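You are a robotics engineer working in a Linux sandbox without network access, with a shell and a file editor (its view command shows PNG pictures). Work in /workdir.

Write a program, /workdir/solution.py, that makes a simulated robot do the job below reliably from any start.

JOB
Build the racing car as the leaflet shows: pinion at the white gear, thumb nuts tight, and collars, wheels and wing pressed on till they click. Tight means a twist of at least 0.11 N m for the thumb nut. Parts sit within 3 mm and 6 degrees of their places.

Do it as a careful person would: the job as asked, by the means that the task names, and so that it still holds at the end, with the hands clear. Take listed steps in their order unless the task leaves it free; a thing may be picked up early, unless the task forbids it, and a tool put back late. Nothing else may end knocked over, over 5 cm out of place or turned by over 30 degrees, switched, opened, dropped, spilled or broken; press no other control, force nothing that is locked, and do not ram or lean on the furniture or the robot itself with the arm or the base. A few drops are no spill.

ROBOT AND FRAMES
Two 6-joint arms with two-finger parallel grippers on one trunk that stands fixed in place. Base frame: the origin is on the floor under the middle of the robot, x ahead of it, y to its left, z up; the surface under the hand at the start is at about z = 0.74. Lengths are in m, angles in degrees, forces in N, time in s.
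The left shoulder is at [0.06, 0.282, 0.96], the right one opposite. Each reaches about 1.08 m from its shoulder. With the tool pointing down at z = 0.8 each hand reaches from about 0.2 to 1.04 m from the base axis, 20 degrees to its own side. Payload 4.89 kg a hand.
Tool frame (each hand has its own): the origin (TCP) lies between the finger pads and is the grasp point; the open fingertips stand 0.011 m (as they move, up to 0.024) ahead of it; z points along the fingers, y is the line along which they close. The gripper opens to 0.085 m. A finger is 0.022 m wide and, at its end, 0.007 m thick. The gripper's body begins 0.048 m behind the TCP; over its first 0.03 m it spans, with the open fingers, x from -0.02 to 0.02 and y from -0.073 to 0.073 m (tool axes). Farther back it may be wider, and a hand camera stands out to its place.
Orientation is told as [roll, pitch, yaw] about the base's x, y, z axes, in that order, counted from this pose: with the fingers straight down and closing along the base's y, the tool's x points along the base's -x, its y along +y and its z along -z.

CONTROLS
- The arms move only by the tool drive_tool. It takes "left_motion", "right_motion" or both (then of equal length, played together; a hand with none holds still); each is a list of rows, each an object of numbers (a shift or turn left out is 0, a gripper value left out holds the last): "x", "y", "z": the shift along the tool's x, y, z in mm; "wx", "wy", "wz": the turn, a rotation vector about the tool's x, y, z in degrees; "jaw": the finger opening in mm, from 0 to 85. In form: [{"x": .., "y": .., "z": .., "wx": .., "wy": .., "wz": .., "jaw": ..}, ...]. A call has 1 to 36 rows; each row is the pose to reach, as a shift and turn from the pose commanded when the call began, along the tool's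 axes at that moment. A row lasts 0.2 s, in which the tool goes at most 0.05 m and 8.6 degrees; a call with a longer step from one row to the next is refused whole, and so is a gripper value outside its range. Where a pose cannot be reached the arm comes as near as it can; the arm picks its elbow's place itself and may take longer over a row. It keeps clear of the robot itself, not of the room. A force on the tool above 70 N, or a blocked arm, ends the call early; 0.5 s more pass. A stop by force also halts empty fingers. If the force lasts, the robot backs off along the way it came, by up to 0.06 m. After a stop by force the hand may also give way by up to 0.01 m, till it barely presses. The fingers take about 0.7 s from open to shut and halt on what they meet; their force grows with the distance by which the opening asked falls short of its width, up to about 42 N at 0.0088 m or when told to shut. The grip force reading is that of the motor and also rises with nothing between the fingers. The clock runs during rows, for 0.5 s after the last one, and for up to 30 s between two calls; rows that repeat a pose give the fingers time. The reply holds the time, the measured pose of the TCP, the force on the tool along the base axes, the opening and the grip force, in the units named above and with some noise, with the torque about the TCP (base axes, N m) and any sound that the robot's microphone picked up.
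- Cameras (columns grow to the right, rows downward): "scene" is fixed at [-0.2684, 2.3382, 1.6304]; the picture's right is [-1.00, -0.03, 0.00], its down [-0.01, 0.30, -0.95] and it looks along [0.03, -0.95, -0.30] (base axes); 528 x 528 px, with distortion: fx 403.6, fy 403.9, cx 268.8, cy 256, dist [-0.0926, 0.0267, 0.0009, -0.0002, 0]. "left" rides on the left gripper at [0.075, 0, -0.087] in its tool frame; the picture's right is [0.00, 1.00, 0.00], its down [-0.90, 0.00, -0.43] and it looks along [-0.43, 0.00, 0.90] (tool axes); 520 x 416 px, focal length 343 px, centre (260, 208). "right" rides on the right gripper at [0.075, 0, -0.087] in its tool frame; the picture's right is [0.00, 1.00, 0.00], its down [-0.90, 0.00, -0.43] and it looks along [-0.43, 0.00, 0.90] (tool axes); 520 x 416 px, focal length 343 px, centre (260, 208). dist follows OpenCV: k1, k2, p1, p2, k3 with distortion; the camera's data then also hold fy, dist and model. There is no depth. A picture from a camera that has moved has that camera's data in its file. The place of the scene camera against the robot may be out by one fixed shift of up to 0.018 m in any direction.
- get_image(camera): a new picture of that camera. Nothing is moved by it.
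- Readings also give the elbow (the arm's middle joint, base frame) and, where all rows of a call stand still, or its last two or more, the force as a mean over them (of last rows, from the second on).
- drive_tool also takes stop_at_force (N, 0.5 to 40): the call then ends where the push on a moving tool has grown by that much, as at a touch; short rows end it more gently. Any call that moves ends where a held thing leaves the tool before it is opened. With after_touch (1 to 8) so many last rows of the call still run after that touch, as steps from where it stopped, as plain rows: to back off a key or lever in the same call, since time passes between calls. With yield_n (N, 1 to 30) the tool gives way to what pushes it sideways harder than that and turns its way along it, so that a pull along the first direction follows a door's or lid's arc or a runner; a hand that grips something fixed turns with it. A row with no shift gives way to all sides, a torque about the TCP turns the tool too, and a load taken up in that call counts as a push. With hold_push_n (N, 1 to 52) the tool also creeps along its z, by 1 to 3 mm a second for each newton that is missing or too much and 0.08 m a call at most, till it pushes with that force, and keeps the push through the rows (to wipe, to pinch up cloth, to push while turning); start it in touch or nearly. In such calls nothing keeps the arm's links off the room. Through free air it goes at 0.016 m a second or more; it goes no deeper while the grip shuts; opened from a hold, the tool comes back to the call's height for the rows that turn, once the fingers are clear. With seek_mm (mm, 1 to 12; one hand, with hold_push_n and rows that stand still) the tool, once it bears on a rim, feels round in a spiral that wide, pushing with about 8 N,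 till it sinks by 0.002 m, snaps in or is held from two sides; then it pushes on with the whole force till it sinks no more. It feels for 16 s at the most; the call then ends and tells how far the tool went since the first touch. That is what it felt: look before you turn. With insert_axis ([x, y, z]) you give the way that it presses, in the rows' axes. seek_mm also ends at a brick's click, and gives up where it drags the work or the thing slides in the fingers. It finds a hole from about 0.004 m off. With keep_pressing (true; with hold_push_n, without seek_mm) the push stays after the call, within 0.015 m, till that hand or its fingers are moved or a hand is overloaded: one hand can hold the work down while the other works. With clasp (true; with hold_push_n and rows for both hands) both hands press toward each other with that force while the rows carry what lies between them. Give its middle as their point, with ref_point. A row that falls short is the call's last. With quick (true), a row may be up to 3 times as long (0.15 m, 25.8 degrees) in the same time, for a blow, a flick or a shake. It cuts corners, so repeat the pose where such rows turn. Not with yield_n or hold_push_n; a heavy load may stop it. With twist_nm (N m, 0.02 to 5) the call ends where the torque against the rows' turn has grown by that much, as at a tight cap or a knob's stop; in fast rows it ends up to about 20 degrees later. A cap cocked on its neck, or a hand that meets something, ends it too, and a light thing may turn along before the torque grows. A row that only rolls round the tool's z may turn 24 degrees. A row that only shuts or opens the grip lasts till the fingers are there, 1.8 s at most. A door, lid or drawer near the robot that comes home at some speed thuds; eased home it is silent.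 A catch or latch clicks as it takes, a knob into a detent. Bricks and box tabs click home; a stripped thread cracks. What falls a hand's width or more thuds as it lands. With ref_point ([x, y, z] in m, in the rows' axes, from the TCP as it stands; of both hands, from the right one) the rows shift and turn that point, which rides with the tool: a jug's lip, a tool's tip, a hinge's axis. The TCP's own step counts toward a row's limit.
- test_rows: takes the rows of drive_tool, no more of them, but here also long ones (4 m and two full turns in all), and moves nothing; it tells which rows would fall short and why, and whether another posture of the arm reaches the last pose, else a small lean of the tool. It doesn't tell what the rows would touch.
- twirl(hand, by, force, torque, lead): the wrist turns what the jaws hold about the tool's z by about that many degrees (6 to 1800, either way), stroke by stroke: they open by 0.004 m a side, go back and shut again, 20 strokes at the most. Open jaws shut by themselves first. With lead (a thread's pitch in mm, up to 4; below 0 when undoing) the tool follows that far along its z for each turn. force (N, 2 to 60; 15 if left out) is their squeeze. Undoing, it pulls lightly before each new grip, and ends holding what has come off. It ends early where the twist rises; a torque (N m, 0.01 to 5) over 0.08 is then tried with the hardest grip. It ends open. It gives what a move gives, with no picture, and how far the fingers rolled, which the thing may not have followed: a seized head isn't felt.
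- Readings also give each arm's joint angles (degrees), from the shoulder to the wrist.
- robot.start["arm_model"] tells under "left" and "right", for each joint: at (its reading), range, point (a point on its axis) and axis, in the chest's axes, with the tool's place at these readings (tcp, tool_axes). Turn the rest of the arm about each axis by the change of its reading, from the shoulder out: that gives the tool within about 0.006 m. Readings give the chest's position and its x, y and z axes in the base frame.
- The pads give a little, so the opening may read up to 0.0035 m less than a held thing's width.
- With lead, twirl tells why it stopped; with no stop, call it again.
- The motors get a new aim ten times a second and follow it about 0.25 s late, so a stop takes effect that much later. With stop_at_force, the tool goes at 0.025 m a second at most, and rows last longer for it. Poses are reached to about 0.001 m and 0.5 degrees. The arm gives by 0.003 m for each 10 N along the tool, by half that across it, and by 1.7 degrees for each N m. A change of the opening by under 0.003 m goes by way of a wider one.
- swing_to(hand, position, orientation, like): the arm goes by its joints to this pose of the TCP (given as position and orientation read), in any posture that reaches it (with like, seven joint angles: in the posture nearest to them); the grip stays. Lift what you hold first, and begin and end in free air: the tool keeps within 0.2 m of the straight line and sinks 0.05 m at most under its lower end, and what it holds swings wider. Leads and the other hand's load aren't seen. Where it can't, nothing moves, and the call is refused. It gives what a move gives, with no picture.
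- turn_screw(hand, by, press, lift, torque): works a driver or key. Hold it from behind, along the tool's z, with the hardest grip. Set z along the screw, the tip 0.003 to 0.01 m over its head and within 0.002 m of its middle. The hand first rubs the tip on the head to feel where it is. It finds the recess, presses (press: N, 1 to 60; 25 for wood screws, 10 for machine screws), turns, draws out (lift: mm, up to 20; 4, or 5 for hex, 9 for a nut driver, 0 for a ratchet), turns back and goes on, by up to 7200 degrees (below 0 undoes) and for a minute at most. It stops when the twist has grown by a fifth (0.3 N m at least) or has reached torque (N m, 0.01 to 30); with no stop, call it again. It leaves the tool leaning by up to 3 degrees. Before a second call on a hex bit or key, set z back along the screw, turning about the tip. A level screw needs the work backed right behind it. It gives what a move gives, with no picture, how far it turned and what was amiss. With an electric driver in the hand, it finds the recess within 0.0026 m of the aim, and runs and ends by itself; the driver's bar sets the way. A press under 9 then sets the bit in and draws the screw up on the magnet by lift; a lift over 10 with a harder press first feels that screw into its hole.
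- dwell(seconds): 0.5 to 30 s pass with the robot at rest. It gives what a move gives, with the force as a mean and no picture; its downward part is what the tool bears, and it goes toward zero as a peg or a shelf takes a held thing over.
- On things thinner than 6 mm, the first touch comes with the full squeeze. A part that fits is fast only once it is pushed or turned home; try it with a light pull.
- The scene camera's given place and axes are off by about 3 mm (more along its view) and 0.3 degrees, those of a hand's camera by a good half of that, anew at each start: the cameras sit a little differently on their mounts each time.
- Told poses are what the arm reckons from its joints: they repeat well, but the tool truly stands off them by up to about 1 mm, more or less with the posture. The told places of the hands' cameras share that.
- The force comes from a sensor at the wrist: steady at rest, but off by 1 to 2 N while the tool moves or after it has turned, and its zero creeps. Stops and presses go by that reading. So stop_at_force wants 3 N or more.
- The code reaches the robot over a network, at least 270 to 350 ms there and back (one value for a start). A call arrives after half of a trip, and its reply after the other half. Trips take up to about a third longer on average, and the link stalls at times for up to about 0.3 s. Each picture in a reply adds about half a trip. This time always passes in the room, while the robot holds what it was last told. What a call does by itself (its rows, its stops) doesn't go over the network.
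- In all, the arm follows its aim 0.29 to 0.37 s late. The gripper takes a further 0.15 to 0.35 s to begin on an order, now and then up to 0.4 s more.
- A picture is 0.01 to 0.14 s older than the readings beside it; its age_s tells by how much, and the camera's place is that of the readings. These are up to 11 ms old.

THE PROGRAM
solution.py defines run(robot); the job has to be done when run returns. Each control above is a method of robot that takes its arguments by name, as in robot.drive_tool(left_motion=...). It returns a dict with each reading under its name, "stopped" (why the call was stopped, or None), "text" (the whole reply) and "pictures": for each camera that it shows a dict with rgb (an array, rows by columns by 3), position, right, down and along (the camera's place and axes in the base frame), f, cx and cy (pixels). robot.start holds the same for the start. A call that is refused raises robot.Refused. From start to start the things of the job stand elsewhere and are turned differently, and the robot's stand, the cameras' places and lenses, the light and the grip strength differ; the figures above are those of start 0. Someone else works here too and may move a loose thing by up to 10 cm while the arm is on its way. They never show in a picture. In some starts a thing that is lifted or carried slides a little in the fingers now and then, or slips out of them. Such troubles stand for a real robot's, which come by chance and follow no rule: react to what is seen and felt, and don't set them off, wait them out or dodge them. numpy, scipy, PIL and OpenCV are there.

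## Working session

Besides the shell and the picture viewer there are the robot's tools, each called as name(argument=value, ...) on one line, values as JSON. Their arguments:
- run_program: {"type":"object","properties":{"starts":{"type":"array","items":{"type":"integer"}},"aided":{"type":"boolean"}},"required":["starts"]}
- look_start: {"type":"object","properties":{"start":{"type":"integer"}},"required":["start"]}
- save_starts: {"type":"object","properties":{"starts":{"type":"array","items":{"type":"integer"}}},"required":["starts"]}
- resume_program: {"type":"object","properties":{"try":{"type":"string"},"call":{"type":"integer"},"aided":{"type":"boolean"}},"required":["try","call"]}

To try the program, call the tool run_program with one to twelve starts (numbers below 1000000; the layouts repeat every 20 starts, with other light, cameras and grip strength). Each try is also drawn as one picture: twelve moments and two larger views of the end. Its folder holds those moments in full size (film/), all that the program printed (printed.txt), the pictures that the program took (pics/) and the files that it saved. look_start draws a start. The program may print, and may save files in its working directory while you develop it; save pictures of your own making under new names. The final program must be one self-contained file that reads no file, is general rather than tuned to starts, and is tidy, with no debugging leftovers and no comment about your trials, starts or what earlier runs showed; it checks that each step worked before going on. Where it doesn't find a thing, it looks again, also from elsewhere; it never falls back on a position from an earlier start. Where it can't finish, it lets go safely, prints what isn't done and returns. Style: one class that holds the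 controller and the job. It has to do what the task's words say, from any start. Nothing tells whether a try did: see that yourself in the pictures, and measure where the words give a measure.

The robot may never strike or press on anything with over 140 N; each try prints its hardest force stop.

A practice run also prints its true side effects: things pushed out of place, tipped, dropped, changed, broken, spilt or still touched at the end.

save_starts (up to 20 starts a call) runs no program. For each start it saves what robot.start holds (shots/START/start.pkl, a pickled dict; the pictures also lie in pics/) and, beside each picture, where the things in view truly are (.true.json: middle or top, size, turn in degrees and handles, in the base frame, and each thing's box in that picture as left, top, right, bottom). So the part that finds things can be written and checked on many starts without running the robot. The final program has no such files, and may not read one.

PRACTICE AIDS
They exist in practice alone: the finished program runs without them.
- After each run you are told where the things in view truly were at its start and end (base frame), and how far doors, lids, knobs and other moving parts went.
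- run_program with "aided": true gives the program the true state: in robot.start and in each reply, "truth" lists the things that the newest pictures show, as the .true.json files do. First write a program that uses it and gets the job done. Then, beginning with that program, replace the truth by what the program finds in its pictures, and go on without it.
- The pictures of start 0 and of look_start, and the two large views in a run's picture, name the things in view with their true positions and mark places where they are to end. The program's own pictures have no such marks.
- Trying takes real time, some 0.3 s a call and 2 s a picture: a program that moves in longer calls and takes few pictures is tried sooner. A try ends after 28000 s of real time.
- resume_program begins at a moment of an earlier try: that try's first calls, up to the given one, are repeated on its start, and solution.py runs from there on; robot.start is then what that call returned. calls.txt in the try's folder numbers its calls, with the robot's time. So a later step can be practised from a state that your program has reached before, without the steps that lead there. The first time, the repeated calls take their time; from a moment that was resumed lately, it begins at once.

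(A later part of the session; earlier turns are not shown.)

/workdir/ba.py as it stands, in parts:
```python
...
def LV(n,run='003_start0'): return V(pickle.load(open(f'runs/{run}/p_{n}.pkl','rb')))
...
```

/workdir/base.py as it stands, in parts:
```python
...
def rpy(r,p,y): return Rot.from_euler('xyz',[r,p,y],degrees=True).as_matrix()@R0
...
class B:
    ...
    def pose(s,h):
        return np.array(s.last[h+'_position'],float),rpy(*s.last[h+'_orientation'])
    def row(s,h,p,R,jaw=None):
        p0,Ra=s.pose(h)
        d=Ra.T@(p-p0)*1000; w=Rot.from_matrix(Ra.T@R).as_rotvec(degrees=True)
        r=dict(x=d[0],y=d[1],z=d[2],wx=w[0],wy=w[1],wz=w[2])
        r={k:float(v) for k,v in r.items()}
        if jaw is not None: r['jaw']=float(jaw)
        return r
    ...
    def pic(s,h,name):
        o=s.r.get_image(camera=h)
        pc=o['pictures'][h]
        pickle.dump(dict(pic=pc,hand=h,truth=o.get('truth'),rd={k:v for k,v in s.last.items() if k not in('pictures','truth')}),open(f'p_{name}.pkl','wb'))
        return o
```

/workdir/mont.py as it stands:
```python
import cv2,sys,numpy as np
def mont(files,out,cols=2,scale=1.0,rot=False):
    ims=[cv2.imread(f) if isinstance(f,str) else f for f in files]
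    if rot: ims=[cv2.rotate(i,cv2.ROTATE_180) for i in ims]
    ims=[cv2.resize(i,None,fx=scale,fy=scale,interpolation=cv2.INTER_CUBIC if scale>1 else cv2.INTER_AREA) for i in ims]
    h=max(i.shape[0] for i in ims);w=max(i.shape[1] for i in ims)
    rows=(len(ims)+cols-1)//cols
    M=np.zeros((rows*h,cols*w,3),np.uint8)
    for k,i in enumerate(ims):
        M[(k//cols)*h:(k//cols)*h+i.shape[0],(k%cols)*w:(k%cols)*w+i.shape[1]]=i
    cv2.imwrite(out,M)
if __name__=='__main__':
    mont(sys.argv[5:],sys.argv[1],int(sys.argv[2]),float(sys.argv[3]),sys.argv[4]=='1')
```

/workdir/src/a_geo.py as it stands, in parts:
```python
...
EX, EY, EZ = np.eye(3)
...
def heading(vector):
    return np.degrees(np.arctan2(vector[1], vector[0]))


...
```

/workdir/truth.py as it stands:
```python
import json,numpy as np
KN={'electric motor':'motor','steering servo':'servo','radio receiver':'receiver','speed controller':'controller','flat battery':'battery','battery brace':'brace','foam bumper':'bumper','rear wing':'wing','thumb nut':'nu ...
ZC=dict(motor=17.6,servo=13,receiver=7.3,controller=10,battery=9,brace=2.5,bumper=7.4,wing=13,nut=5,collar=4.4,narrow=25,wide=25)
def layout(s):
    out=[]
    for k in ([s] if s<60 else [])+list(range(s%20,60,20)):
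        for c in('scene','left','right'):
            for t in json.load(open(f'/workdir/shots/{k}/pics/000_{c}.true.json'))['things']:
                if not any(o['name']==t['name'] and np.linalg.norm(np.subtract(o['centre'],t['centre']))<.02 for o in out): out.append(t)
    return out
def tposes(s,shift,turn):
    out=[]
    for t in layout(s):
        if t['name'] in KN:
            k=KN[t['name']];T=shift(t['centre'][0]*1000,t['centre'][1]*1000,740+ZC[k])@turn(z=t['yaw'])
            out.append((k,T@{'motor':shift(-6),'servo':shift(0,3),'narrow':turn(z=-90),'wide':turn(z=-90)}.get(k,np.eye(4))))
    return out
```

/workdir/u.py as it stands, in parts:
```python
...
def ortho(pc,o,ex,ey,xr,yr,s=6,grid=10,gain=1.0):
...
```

View /workdir/v/a.png

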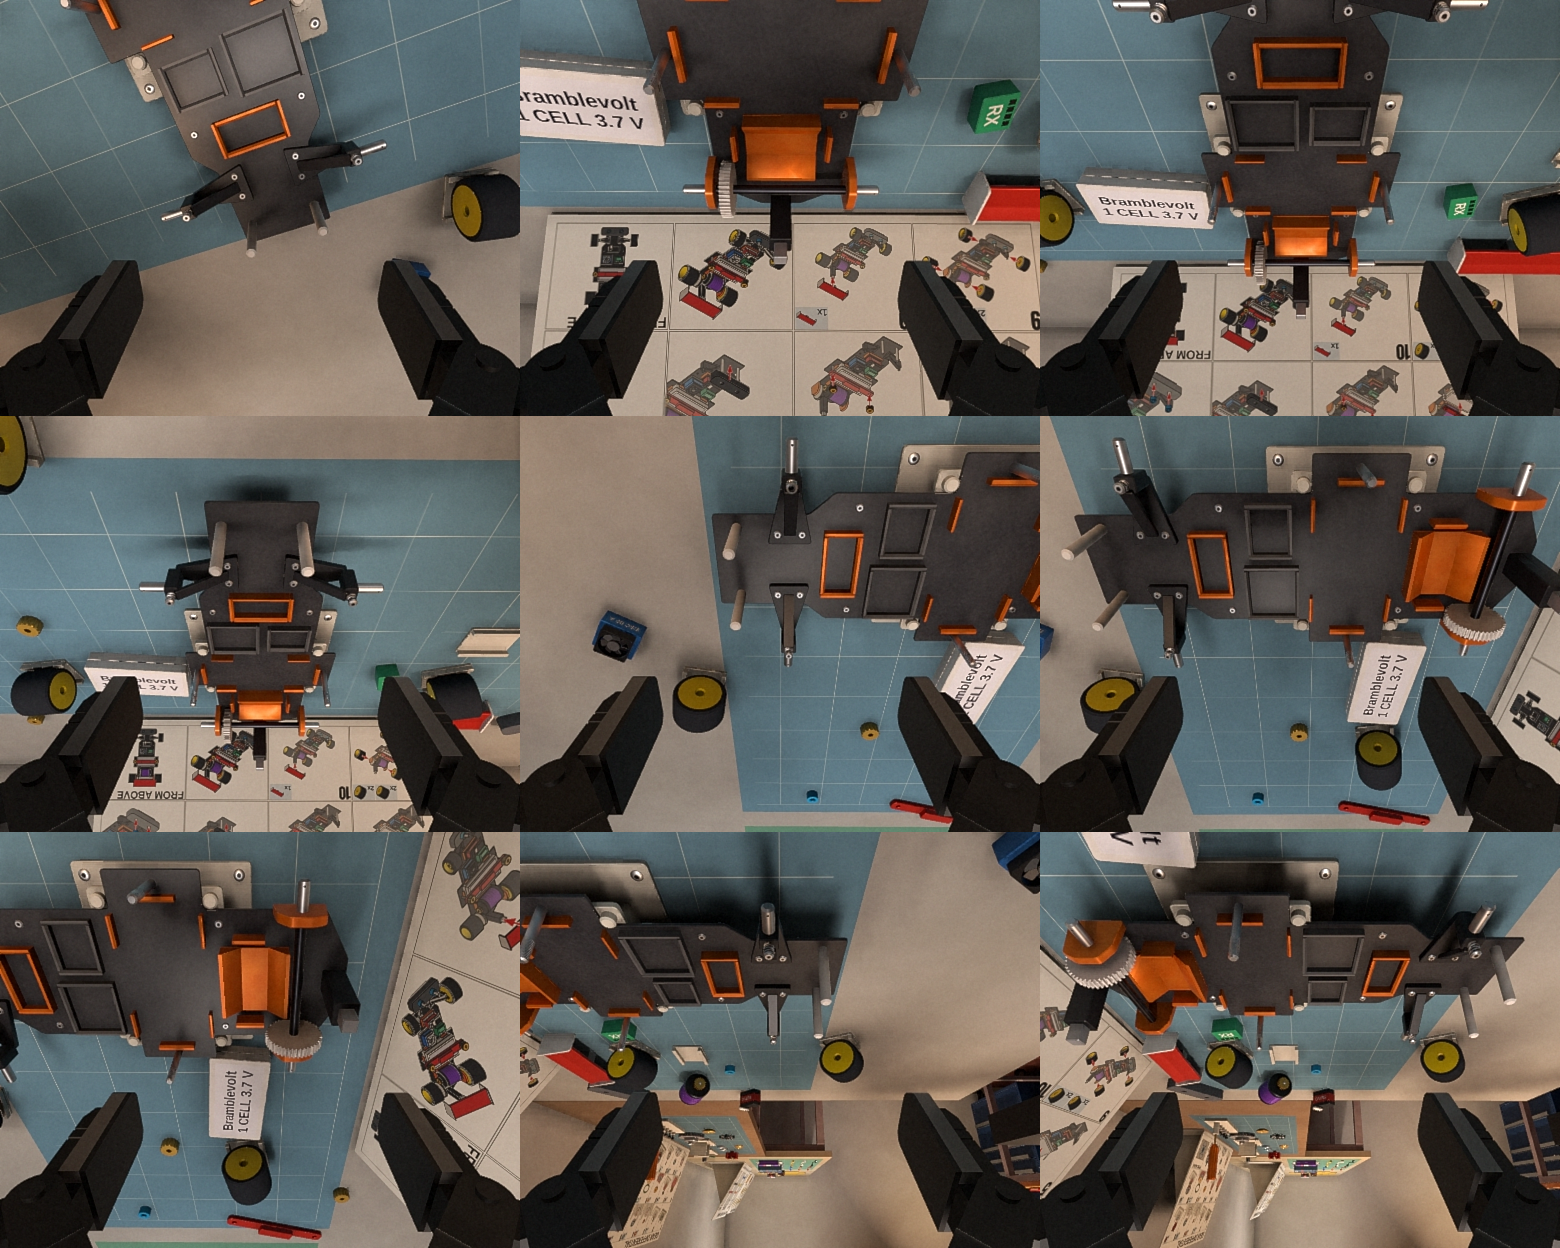

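View /workdir/v/b.png

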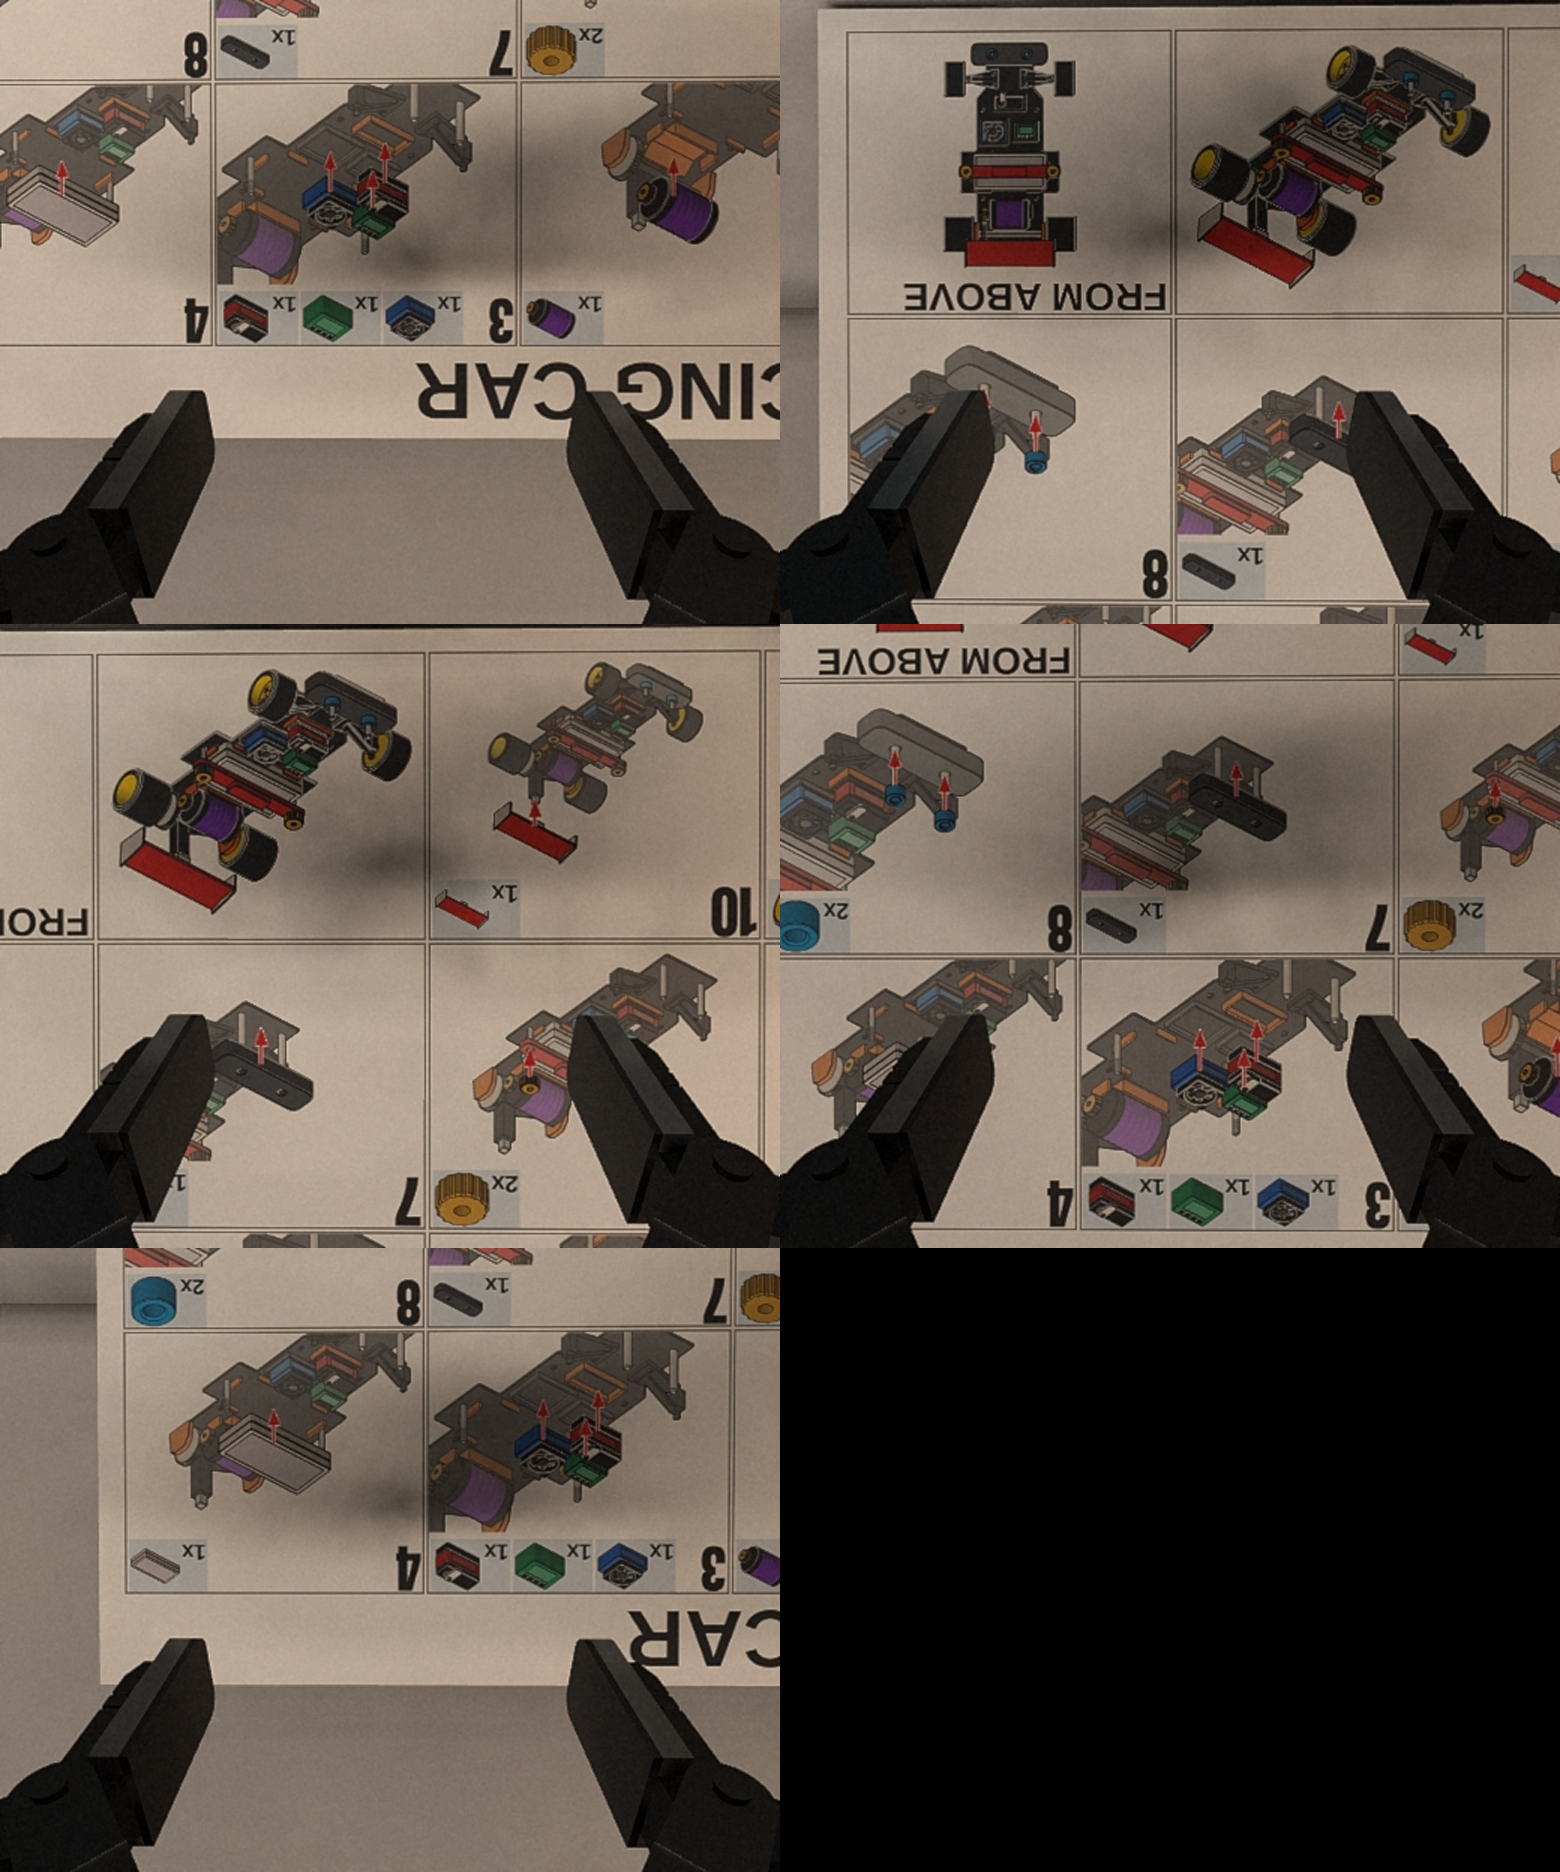

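```bash
cd /workdir && python3 - <<'E'
from u import *
ims=[]
for s in (1,4,5,8,10,17):
    d=pickle.load(open(f'shots/{s}/start.pkl','rb'))
    ims+= [d['pictures'][h]['rgb'][:,:,::-1].copy() for h in ('left','right')]
mont(ims,'v/a.png',4,0.95,True)
E
python3 - <<'E'
exec(open('/workdir/src/a_geo.py').read())
import sys; sys.path.insert(0,'/workdir')
from truth import *
for s in range(20):
    print(s,' '.join(f"{k[:4]}({T[0,3]:.0f},{T[1,3]:.0f},{heading(T[:3,0]):.0f})" for k,T in tposes(s,shift,turn)))
E
```

```text
0 moto(759,268,-116) serv(682,337,44) rece(795,88,12) cont(502,-113,149) batt(790,-158,85) brac(829,-402,160) bump(886,304,-54) wing(871,166,-91) nut(719,-234,96) coll(699,216,159) narr(562,131,119) wide(803,152,109) nut(902,-321,-119) coll(668,-362,-175) narr(561,-171,-100) wide(797,-251,-80)
1 moto(682,-239,-66) serv(898,236,-14) rece(493,1,-60) cont(817,-391,-40) batt(484,-398,-122) brac(474,-209,126) bump(714,262,-22) wing(823,120,-90) nut(710,-376,-104) coll(698,169,14) narr(586,17,76) wide(754,152,110) nut(778,-498,-118) coll(627,-385,62) narr(704,-323,-86) wide(772,-262,-114)
2 moto(677,133,-134) serv(408,90,130) rece(610,293,87) cont(525,-304,58) batt(740,-93,69) brac(735,-340,-177) bump(716,368,9) wing(773,220,-90) nut(646,-139,110) narr(498,118,62) wide(710,215,90) nut(753,-285,49) narr(528,-179,-121) wide(712,-202,-85) coll(495,220,-13) coll(474,-244,119)
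3 moto(519,307,-106) serv(434,153,-136) rece(857,263,107) batt(636,-409,-139) brac(391,-176,16) bump(633,349,-8) wing(766,179,-92) nut(814,-417,103) coll(548,188,-89) narr(506,95,90) wide(700,212,82) nut(709,-321,24) coll(545,-241,-124) narr(652,-232,-91) wide(730,-186,-83) cont(404,-269,9)
4 moto(900,-203,-120) serv(575,-82,-15) rece(678,23,157) cont(643,-246,-129) batt(720,-182,-89) brac(824,-418,-108) bump(577,179,2) wing(923,120,-90) nut(892,-394,-103) coll(672,118,177) narr(616,72,126) wide(865,92,84) nut(975,-411,-127) coll(732,-413,-2) narr(738,-288,-95) wide(876,-295,-106)
5 moto(482,162,20) serv(538,49,137) rece(993,271,-121) batt(604,-318,106) brac(815,-299,174) bump(614,339,168) wing(867,258,-90) nut(749,-253,-7) coll(669,263,-120) narr(712,158,93) wide(806,197,66) nut(735,-105,-149) coll(461,-136,-17) narr(758,-168,-72) wide(676,-111,-126) cont(845,-378,-58)
6 moto(776,388,-19) serv(700,487,-134) rece(907,443,-137) cont(634,72,32) batt(518,-52,159) brac(824,-185,-152) bump(791,479,72) wing(873,320,-90) nut(922,-278,-28) coll(666,298,-81) narr(784,232,84) wide(812,319,87) nut(957,-216,21) coll(704,-114,-46) narr(637,4,-81) wide(848,-64,-78)
7 moto(758,375,80) serv(579,120,85) rece(518,301,-91) cont(737,-183,88) batt(768,-102,167) brac(742,-367,156) bump(726,119,-159) wing(871,243,-90) nut(890,-227,162) narr(665,202,99) wide(802,248,84) nut(852,-379,-51) coll(566,-256,-15) narr(659,-221,-108) wide(807,-235,-116) coll(447,162,-41)
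8 moto(727,323,-70) serv(918,301,165) rece(743,112,27) cont(1005,-325,0) batt(511,-196,-50) brac(774,-348,-179) bump(647,103,-4) wing(835,188,-64) nut(865,-204,-123) coll(625,261,-46) narr(546,69,56) wide(799,85,93) nut(910,-402,47) coll(593,-225,-148) narr(623,-151,-110) wide(848,-149,-85)
9 moto(461,66,78) serv(686,19,-8) rece(601,184,-164) cont(608,-351,178) brac(529,-471,-21) bump(589,281,-89) wing(744,185,-4) nut(733,-307,-170) narr(548,67,91) wide(702,87,103) nut(683,-270,51) wide(672,-329,-54) batt(384,-155,128) coll(487,178,134) narr(519,-235,-68) coll(397,-288,128)
10 moto(606,335,-77) serv(448,103,167) batt(816,-418,101) brac(650,-402,54) bump(751,293,156) wing(722,175,-100) nut(567,-221,58) narr(599,71,67) wide(678,67,69) nut(753,-224,-87) coll(503,-348,66) narr(512,-203,-94) wide(584,-165,-111) cont(354,-198,143)
11 moto(722,92,-163) serv(735,255,-75) rece(873,272,28) cont(593,-154,8) batt(769,-138,-110) brac(694,-386,-24) bump(607,232,-110) wing(800,278,105) nut(664,-298,-25) coll(668,326,-67) narr(624,109,76) wide(753,169,89) nut(848,-349,-151) coll(506,-219,163) narr(576,-257,-100) wide(676,-192,-94)
12 moto(679,154,-78) serv(854,371,97) rece(790,300,-13) cont(636,-253,72) batt(563,-25,-91) brac(739,-162,92) bump(506,225,148) wing(863,269,-94) nut(796,-199,38) coll(612,243,-158) narr(670,266,91) wide(769,122,58) nut(877,-332,-6) coll(673,-393,-15) narr(647,-102,-77) wide(828,-143,-70)
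13 moto(414,278,-92) serv(608,202,-94) rece(407,346,-66) cont(589,-57,106) batt(462,-237,-156) brac(744,-20,-89) bump(626,370,-87) wing(768,277,-92) nut(769,-239,-54) coll(531,320,63) narr(523,266,51) wide(719,176,85) nut(801,-186,85) coll(649,-245,-92) narr(521,-76,-121) wide(658,-145,-80)
14 moto(449,52,163) serv(668,324,77) rece(869,258,-142) cont(632,-155,65) batt(643,-240,-84) brac(562,-425,88) bump(601,343,-103) wing(758,226,-95) nut(734,-297,101) coll(587,212,53) narr(442,120,56) wide(741,67,88) nut(847,-357,-175) coll(501,-206,-99) narr(501,-254,-107) wide(724,-209,-79)
15 moto(429,168,176) serv(964,410,75) rece(570,256,79) cont(524,56,97) batt(463,-33,13) brac(892,-244,-2) bump(613,123,-120) wing(811,300,-98) nut(744,-220,98) coll(494,222,68) narr(626,261,86) wide(799,199,106) nut(860,-110,-106) coll(679,-96,-110) narr(641,-167,-58) wide(781,-127,-62)
16 moto(717,231,-137) serv(615,291,66) rece(577,46,-69) cont(488,-280,-9) batt(482,-91,-146) brac(460,-415,160) bump(464,63,-97) wing(773,120,-90) nut(803,-359,-91) narr(577,171,76) wide(703,106,62) nut(751,-466,-49) coll(543,-325,-119) narr(564,-254,-97) wide(680,-269,-113) coll(511,102,38)
17 moto(533,194,-56) serv(707,446,2) rece(556,384,-125) cont(373,15,-111) batt(690,-67,-17) brac(616,-210,11) bump(782,384,-19) wing(755,228,-84) nut(606,-286,23) narr(569,290,97) wide(654,180,85) nut(776,-197,28) coll(624,-339,107) narr(579,-137,-89) wide(694,-145,-87)
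18 moto(579,235,-133) serv(649,236,66) rece(833,261,132) cont(743,-147,144) batt(649,-353,-58) brac(501,-230,-116) bump(743,282,-39) wing(801,133,-76) nut(858,-395,7) coll(430,195,167) narr(529,66,84) wide(636,81,121) nut(879,-298,166) coll(582,-278,93) narr(632,-201,-97) wide(750,-262,-84)
19 moto(476,388,33) serv(469,219,23) rece(711,171,53) cont(534,-95,51) batt(509,63,51) brac(689,-51,-177) bump(582,428,-62) wing(804,220,-91) nut(849,-240,169) coll(488,176,-98) narr(571,272,69) wide(752,318,87) nut(938,-205,-71) coll(597,-173,-160) narr(661,-142,-108) wide(781,-139,-117)
```

View /workdir/v/a.png

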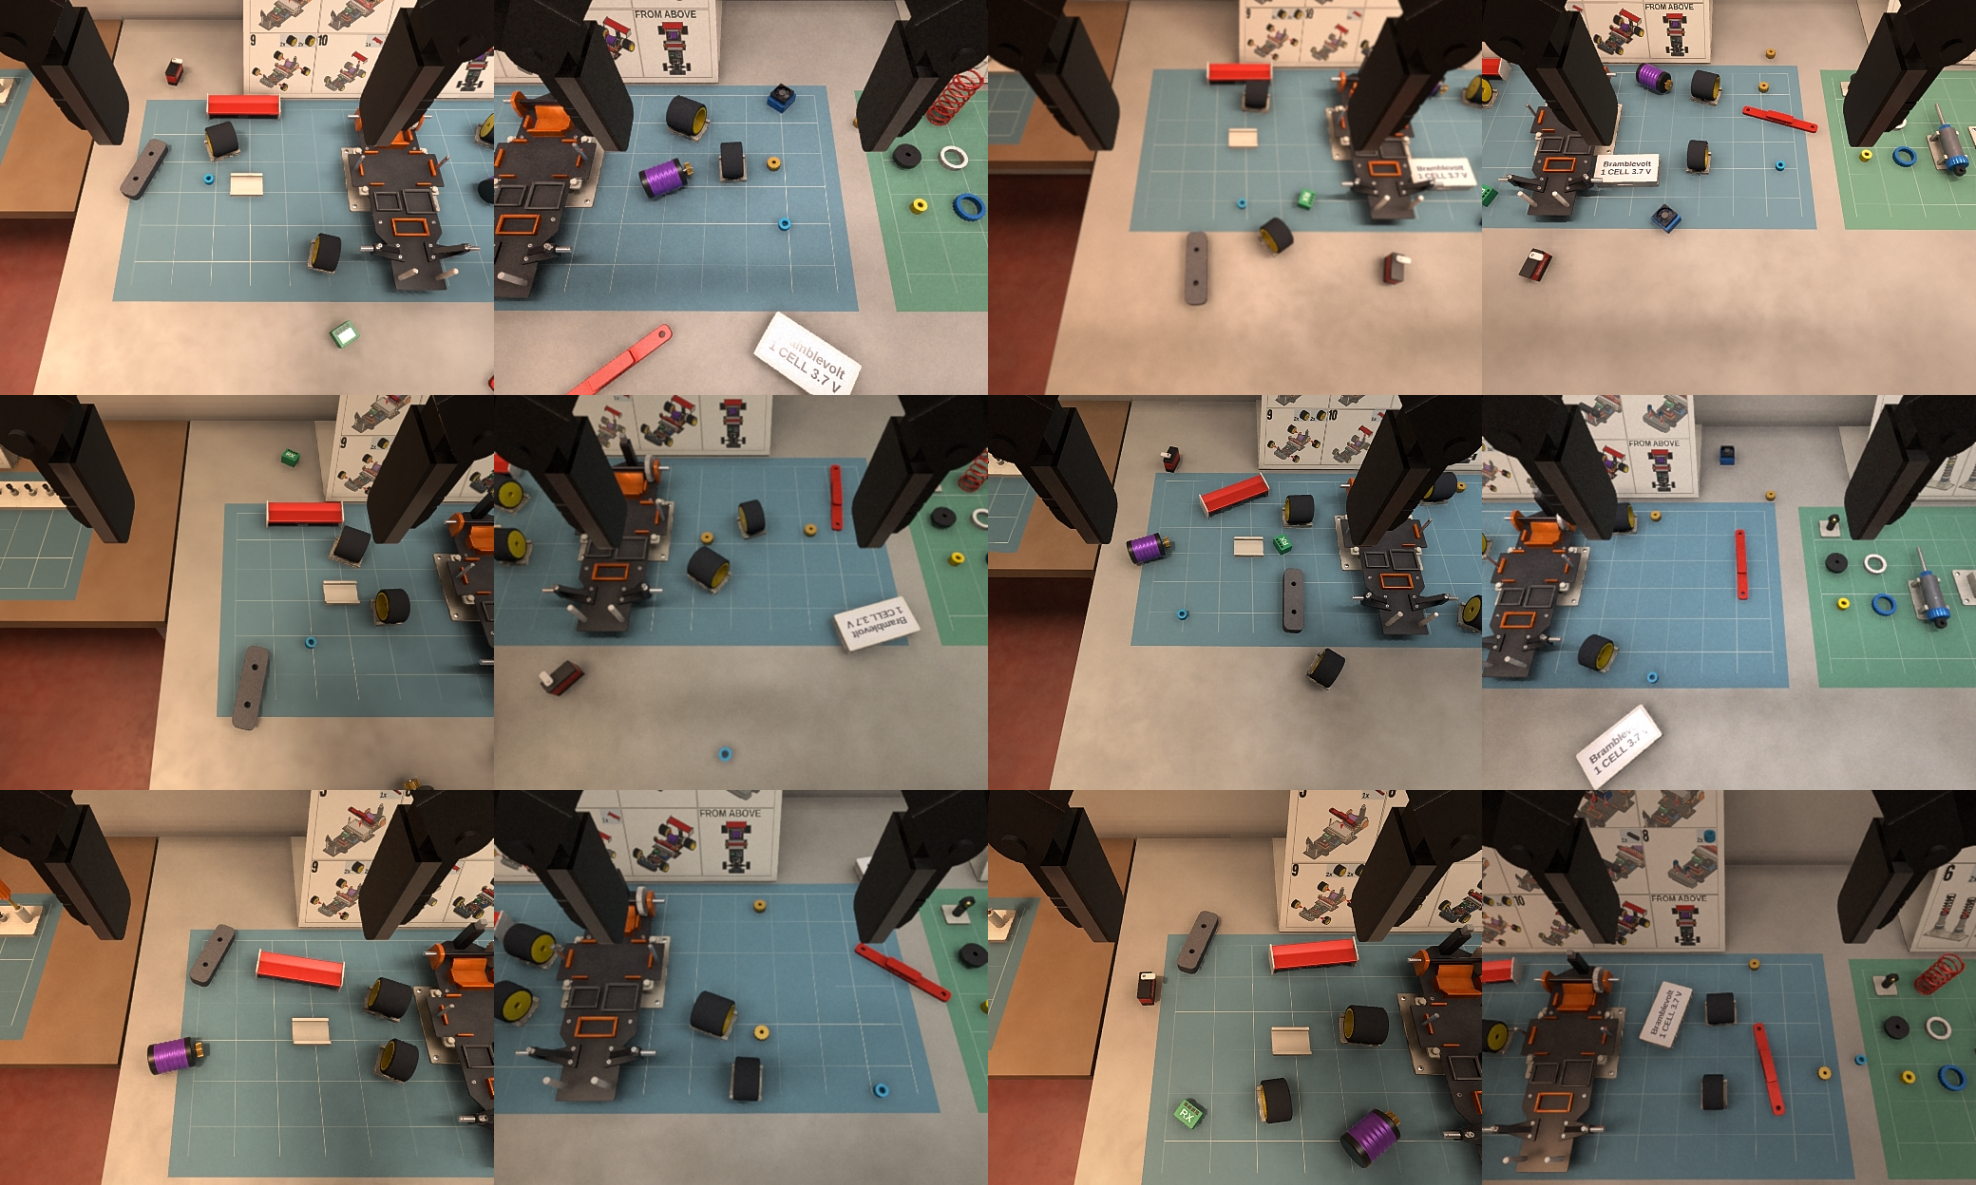

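```bash
cd /workdir && python3 - <<'E'
from ba import *
from u import ortho
np.set_printoptions(suppress=True,precision=2)
vs=[LV(n) for n in ['leaf0','leaf1','leaf2','leaf3','leaf4','c_obl0','c_obl1']]
sift=cv2.SIFT_create();F=[sift.detectAndCompute(cv2.cvtColor(v.rgb,cv2.COLOR_RGB2GRAY),1-v.mask) for v in vs]
P=[]
for i,j in itertools.combinations(range(len(vs)),2):
    for a,b in cv2.BFMatcher().knnMatch(F[i][1],F[j][1],k=2):
        if a.distance<.6*b.distance:
            A=np.zeros((3,3));B=np.zeros(3);R=[]
            for v,k in((vs[i],F[i][0][a.queryIdx]),(vs[j],F[j][0][a.trainIdx])):
                d=v.pose[:3,:3]@np.r_[(np.array(k.pt)-v.c)/v.f,1];d/=np.linalg.norm(d);M=np.eye(3)-np.outer(d,d);A+=M;B+=M@v.pose[:3,3];R.append((M,v.pose[:3,3]))
            p=np.linalg.solve(A,B)
            if np.linalg.norm(R[0][0]@(p-R[0][1]))<1 and p[0]>895: P.append(p)
P=np.array(P);w=np.ones(len(P),bool)
for t in (20,10,5,3,2):
    c=P[w].mean(0);n=np.linalg.svd(P[w]-c)[2][2];w=abs((P-c)@n)<t
n*=np.sign(n[2]);print(len(P),w.sum(),c,n,np.degrees(np.arcsin(n[2])))
up=np.cross(EY,n);up*=np.sign(up[2]);o=c+up*(740-c[2])/up[2];o[1]=-40;print('foot',o,up)
ims=[ortho(v.d['pic'],o/1000,-EY,up,(-260,180),(-20,360),s=1,grid=20) for v in vs[:6]]
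mont(ims,'v/a.png',3,1.4)
ims=[pickle.load(open(f'runs/004_start0/p_f{w}.pkl','rb'))['pic']['rgb'][:,:,::-1] for w in (85,55,40,25,12,0)]+[pickle.load(open(f'runs/004_start0/p_{w}.pkl','rb'))['pic']['rgb'][::-1,::-1,::-1] for w in ('g20','g85','g_far')]
mont([(255*(i/255)**.6).astype(np.uint8) for i in ims],'v/b.png',3,.9)
E
```

```text
1045 1014 [979.16 -92.48 876.88] [-0.87 -0.01  0.5 ] 30.070238669530053
foot [899.91 -40.   740.  ] [ 0.5  -0.    0.87]
```

View /workdir/v/a.png

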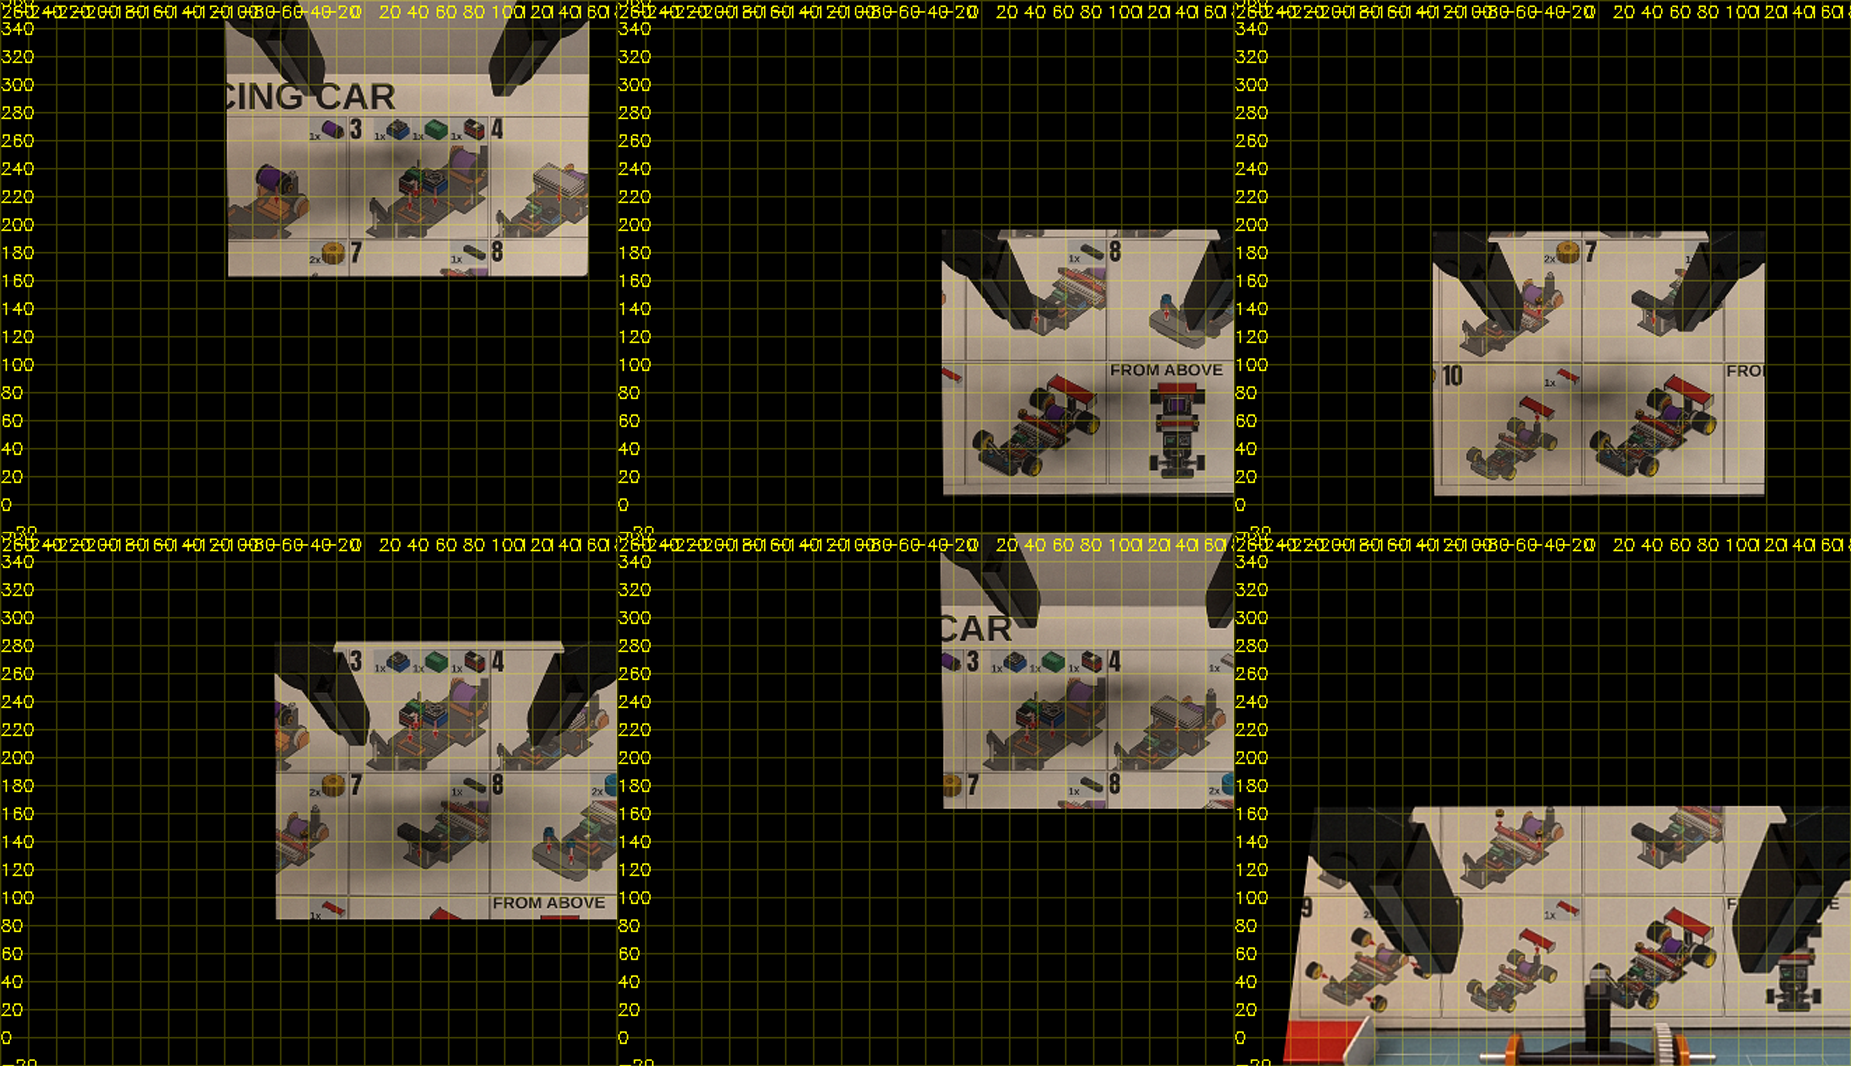

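View /workdir/v/b.png

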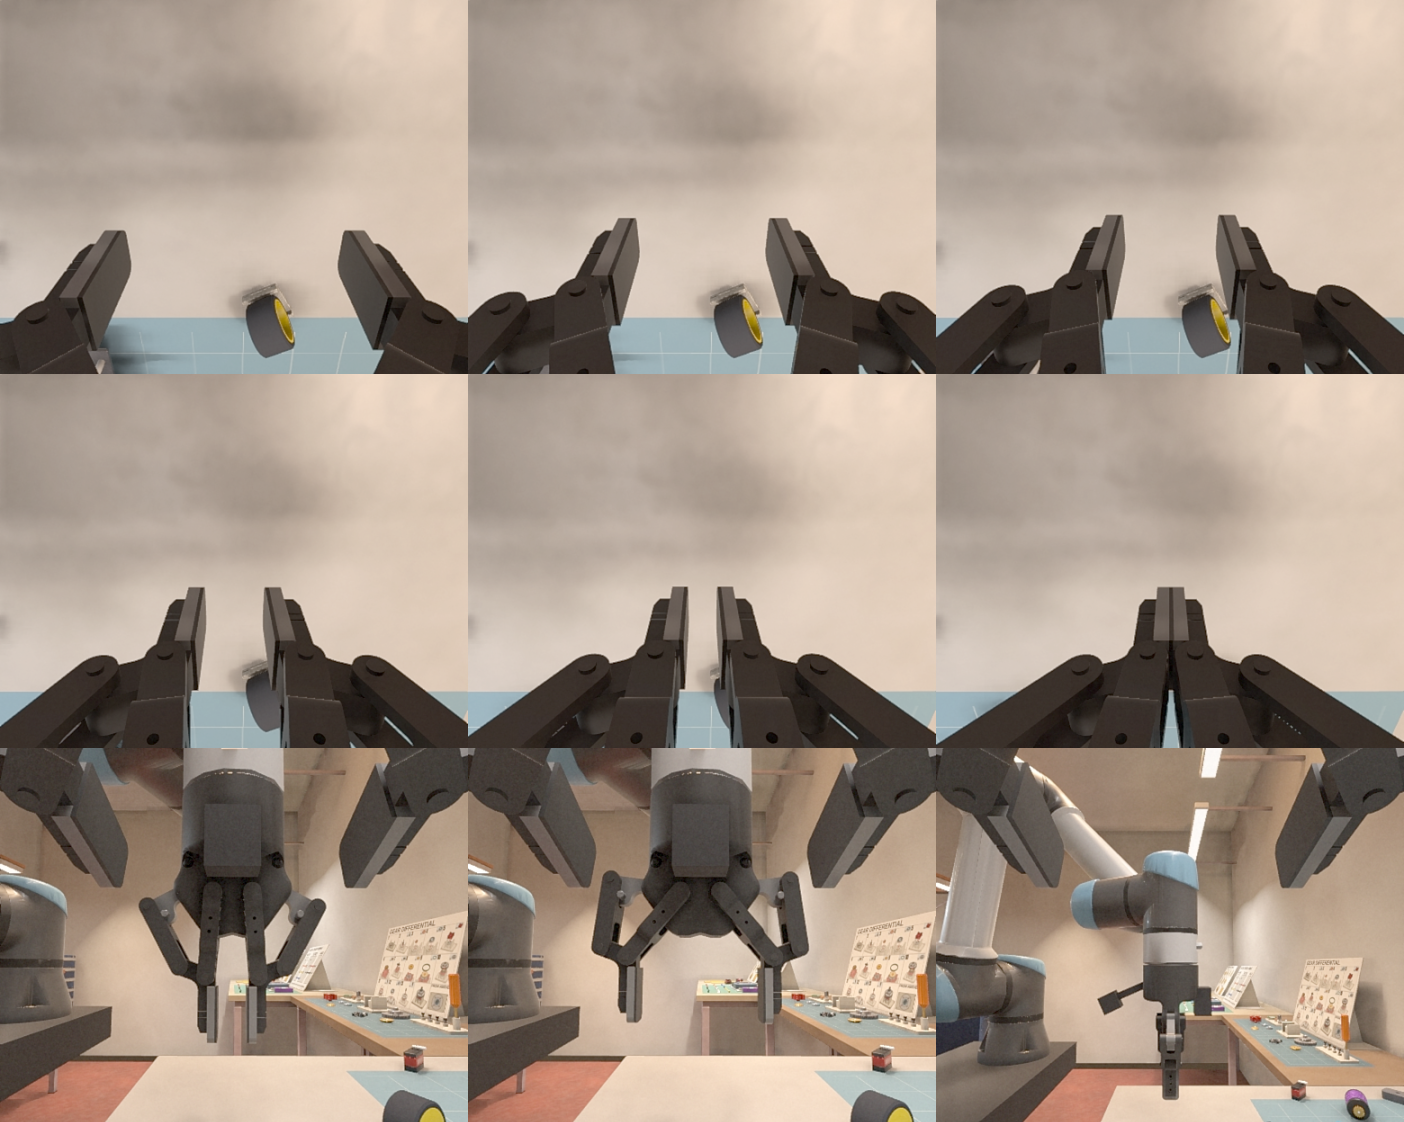

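```bash
cd /workdir && cat base.py > solution.py && cat >> solution.py <<'E'
def run(robot):
    b=B(robot)
    pickle.dump(robot.start,open('start.pkl','wb'))
    for k,(x,y,z,p) in enumerate([(.42,.23,1.06,0),(.64,.28,1.06,0),(.72,.30,1.08,-15)]):
        tg={h:(np.array([x,y*s,z]),rpy(0,p,0)) for h,s in(('left',1),('right',-1))}
        rows={}
        for h,(P,R) in tg.items():
            r=b.row(h,P,R)
            rows[h+'_motion']=[{a:v*min(1,i/10) for a,v in r.items()} for i in range(1,12)]
        b.last=robot.drive_tool(**rows)
        for h in tg: b.pic(h,f's{k}{h}')
E
```

```text
(no output)
```

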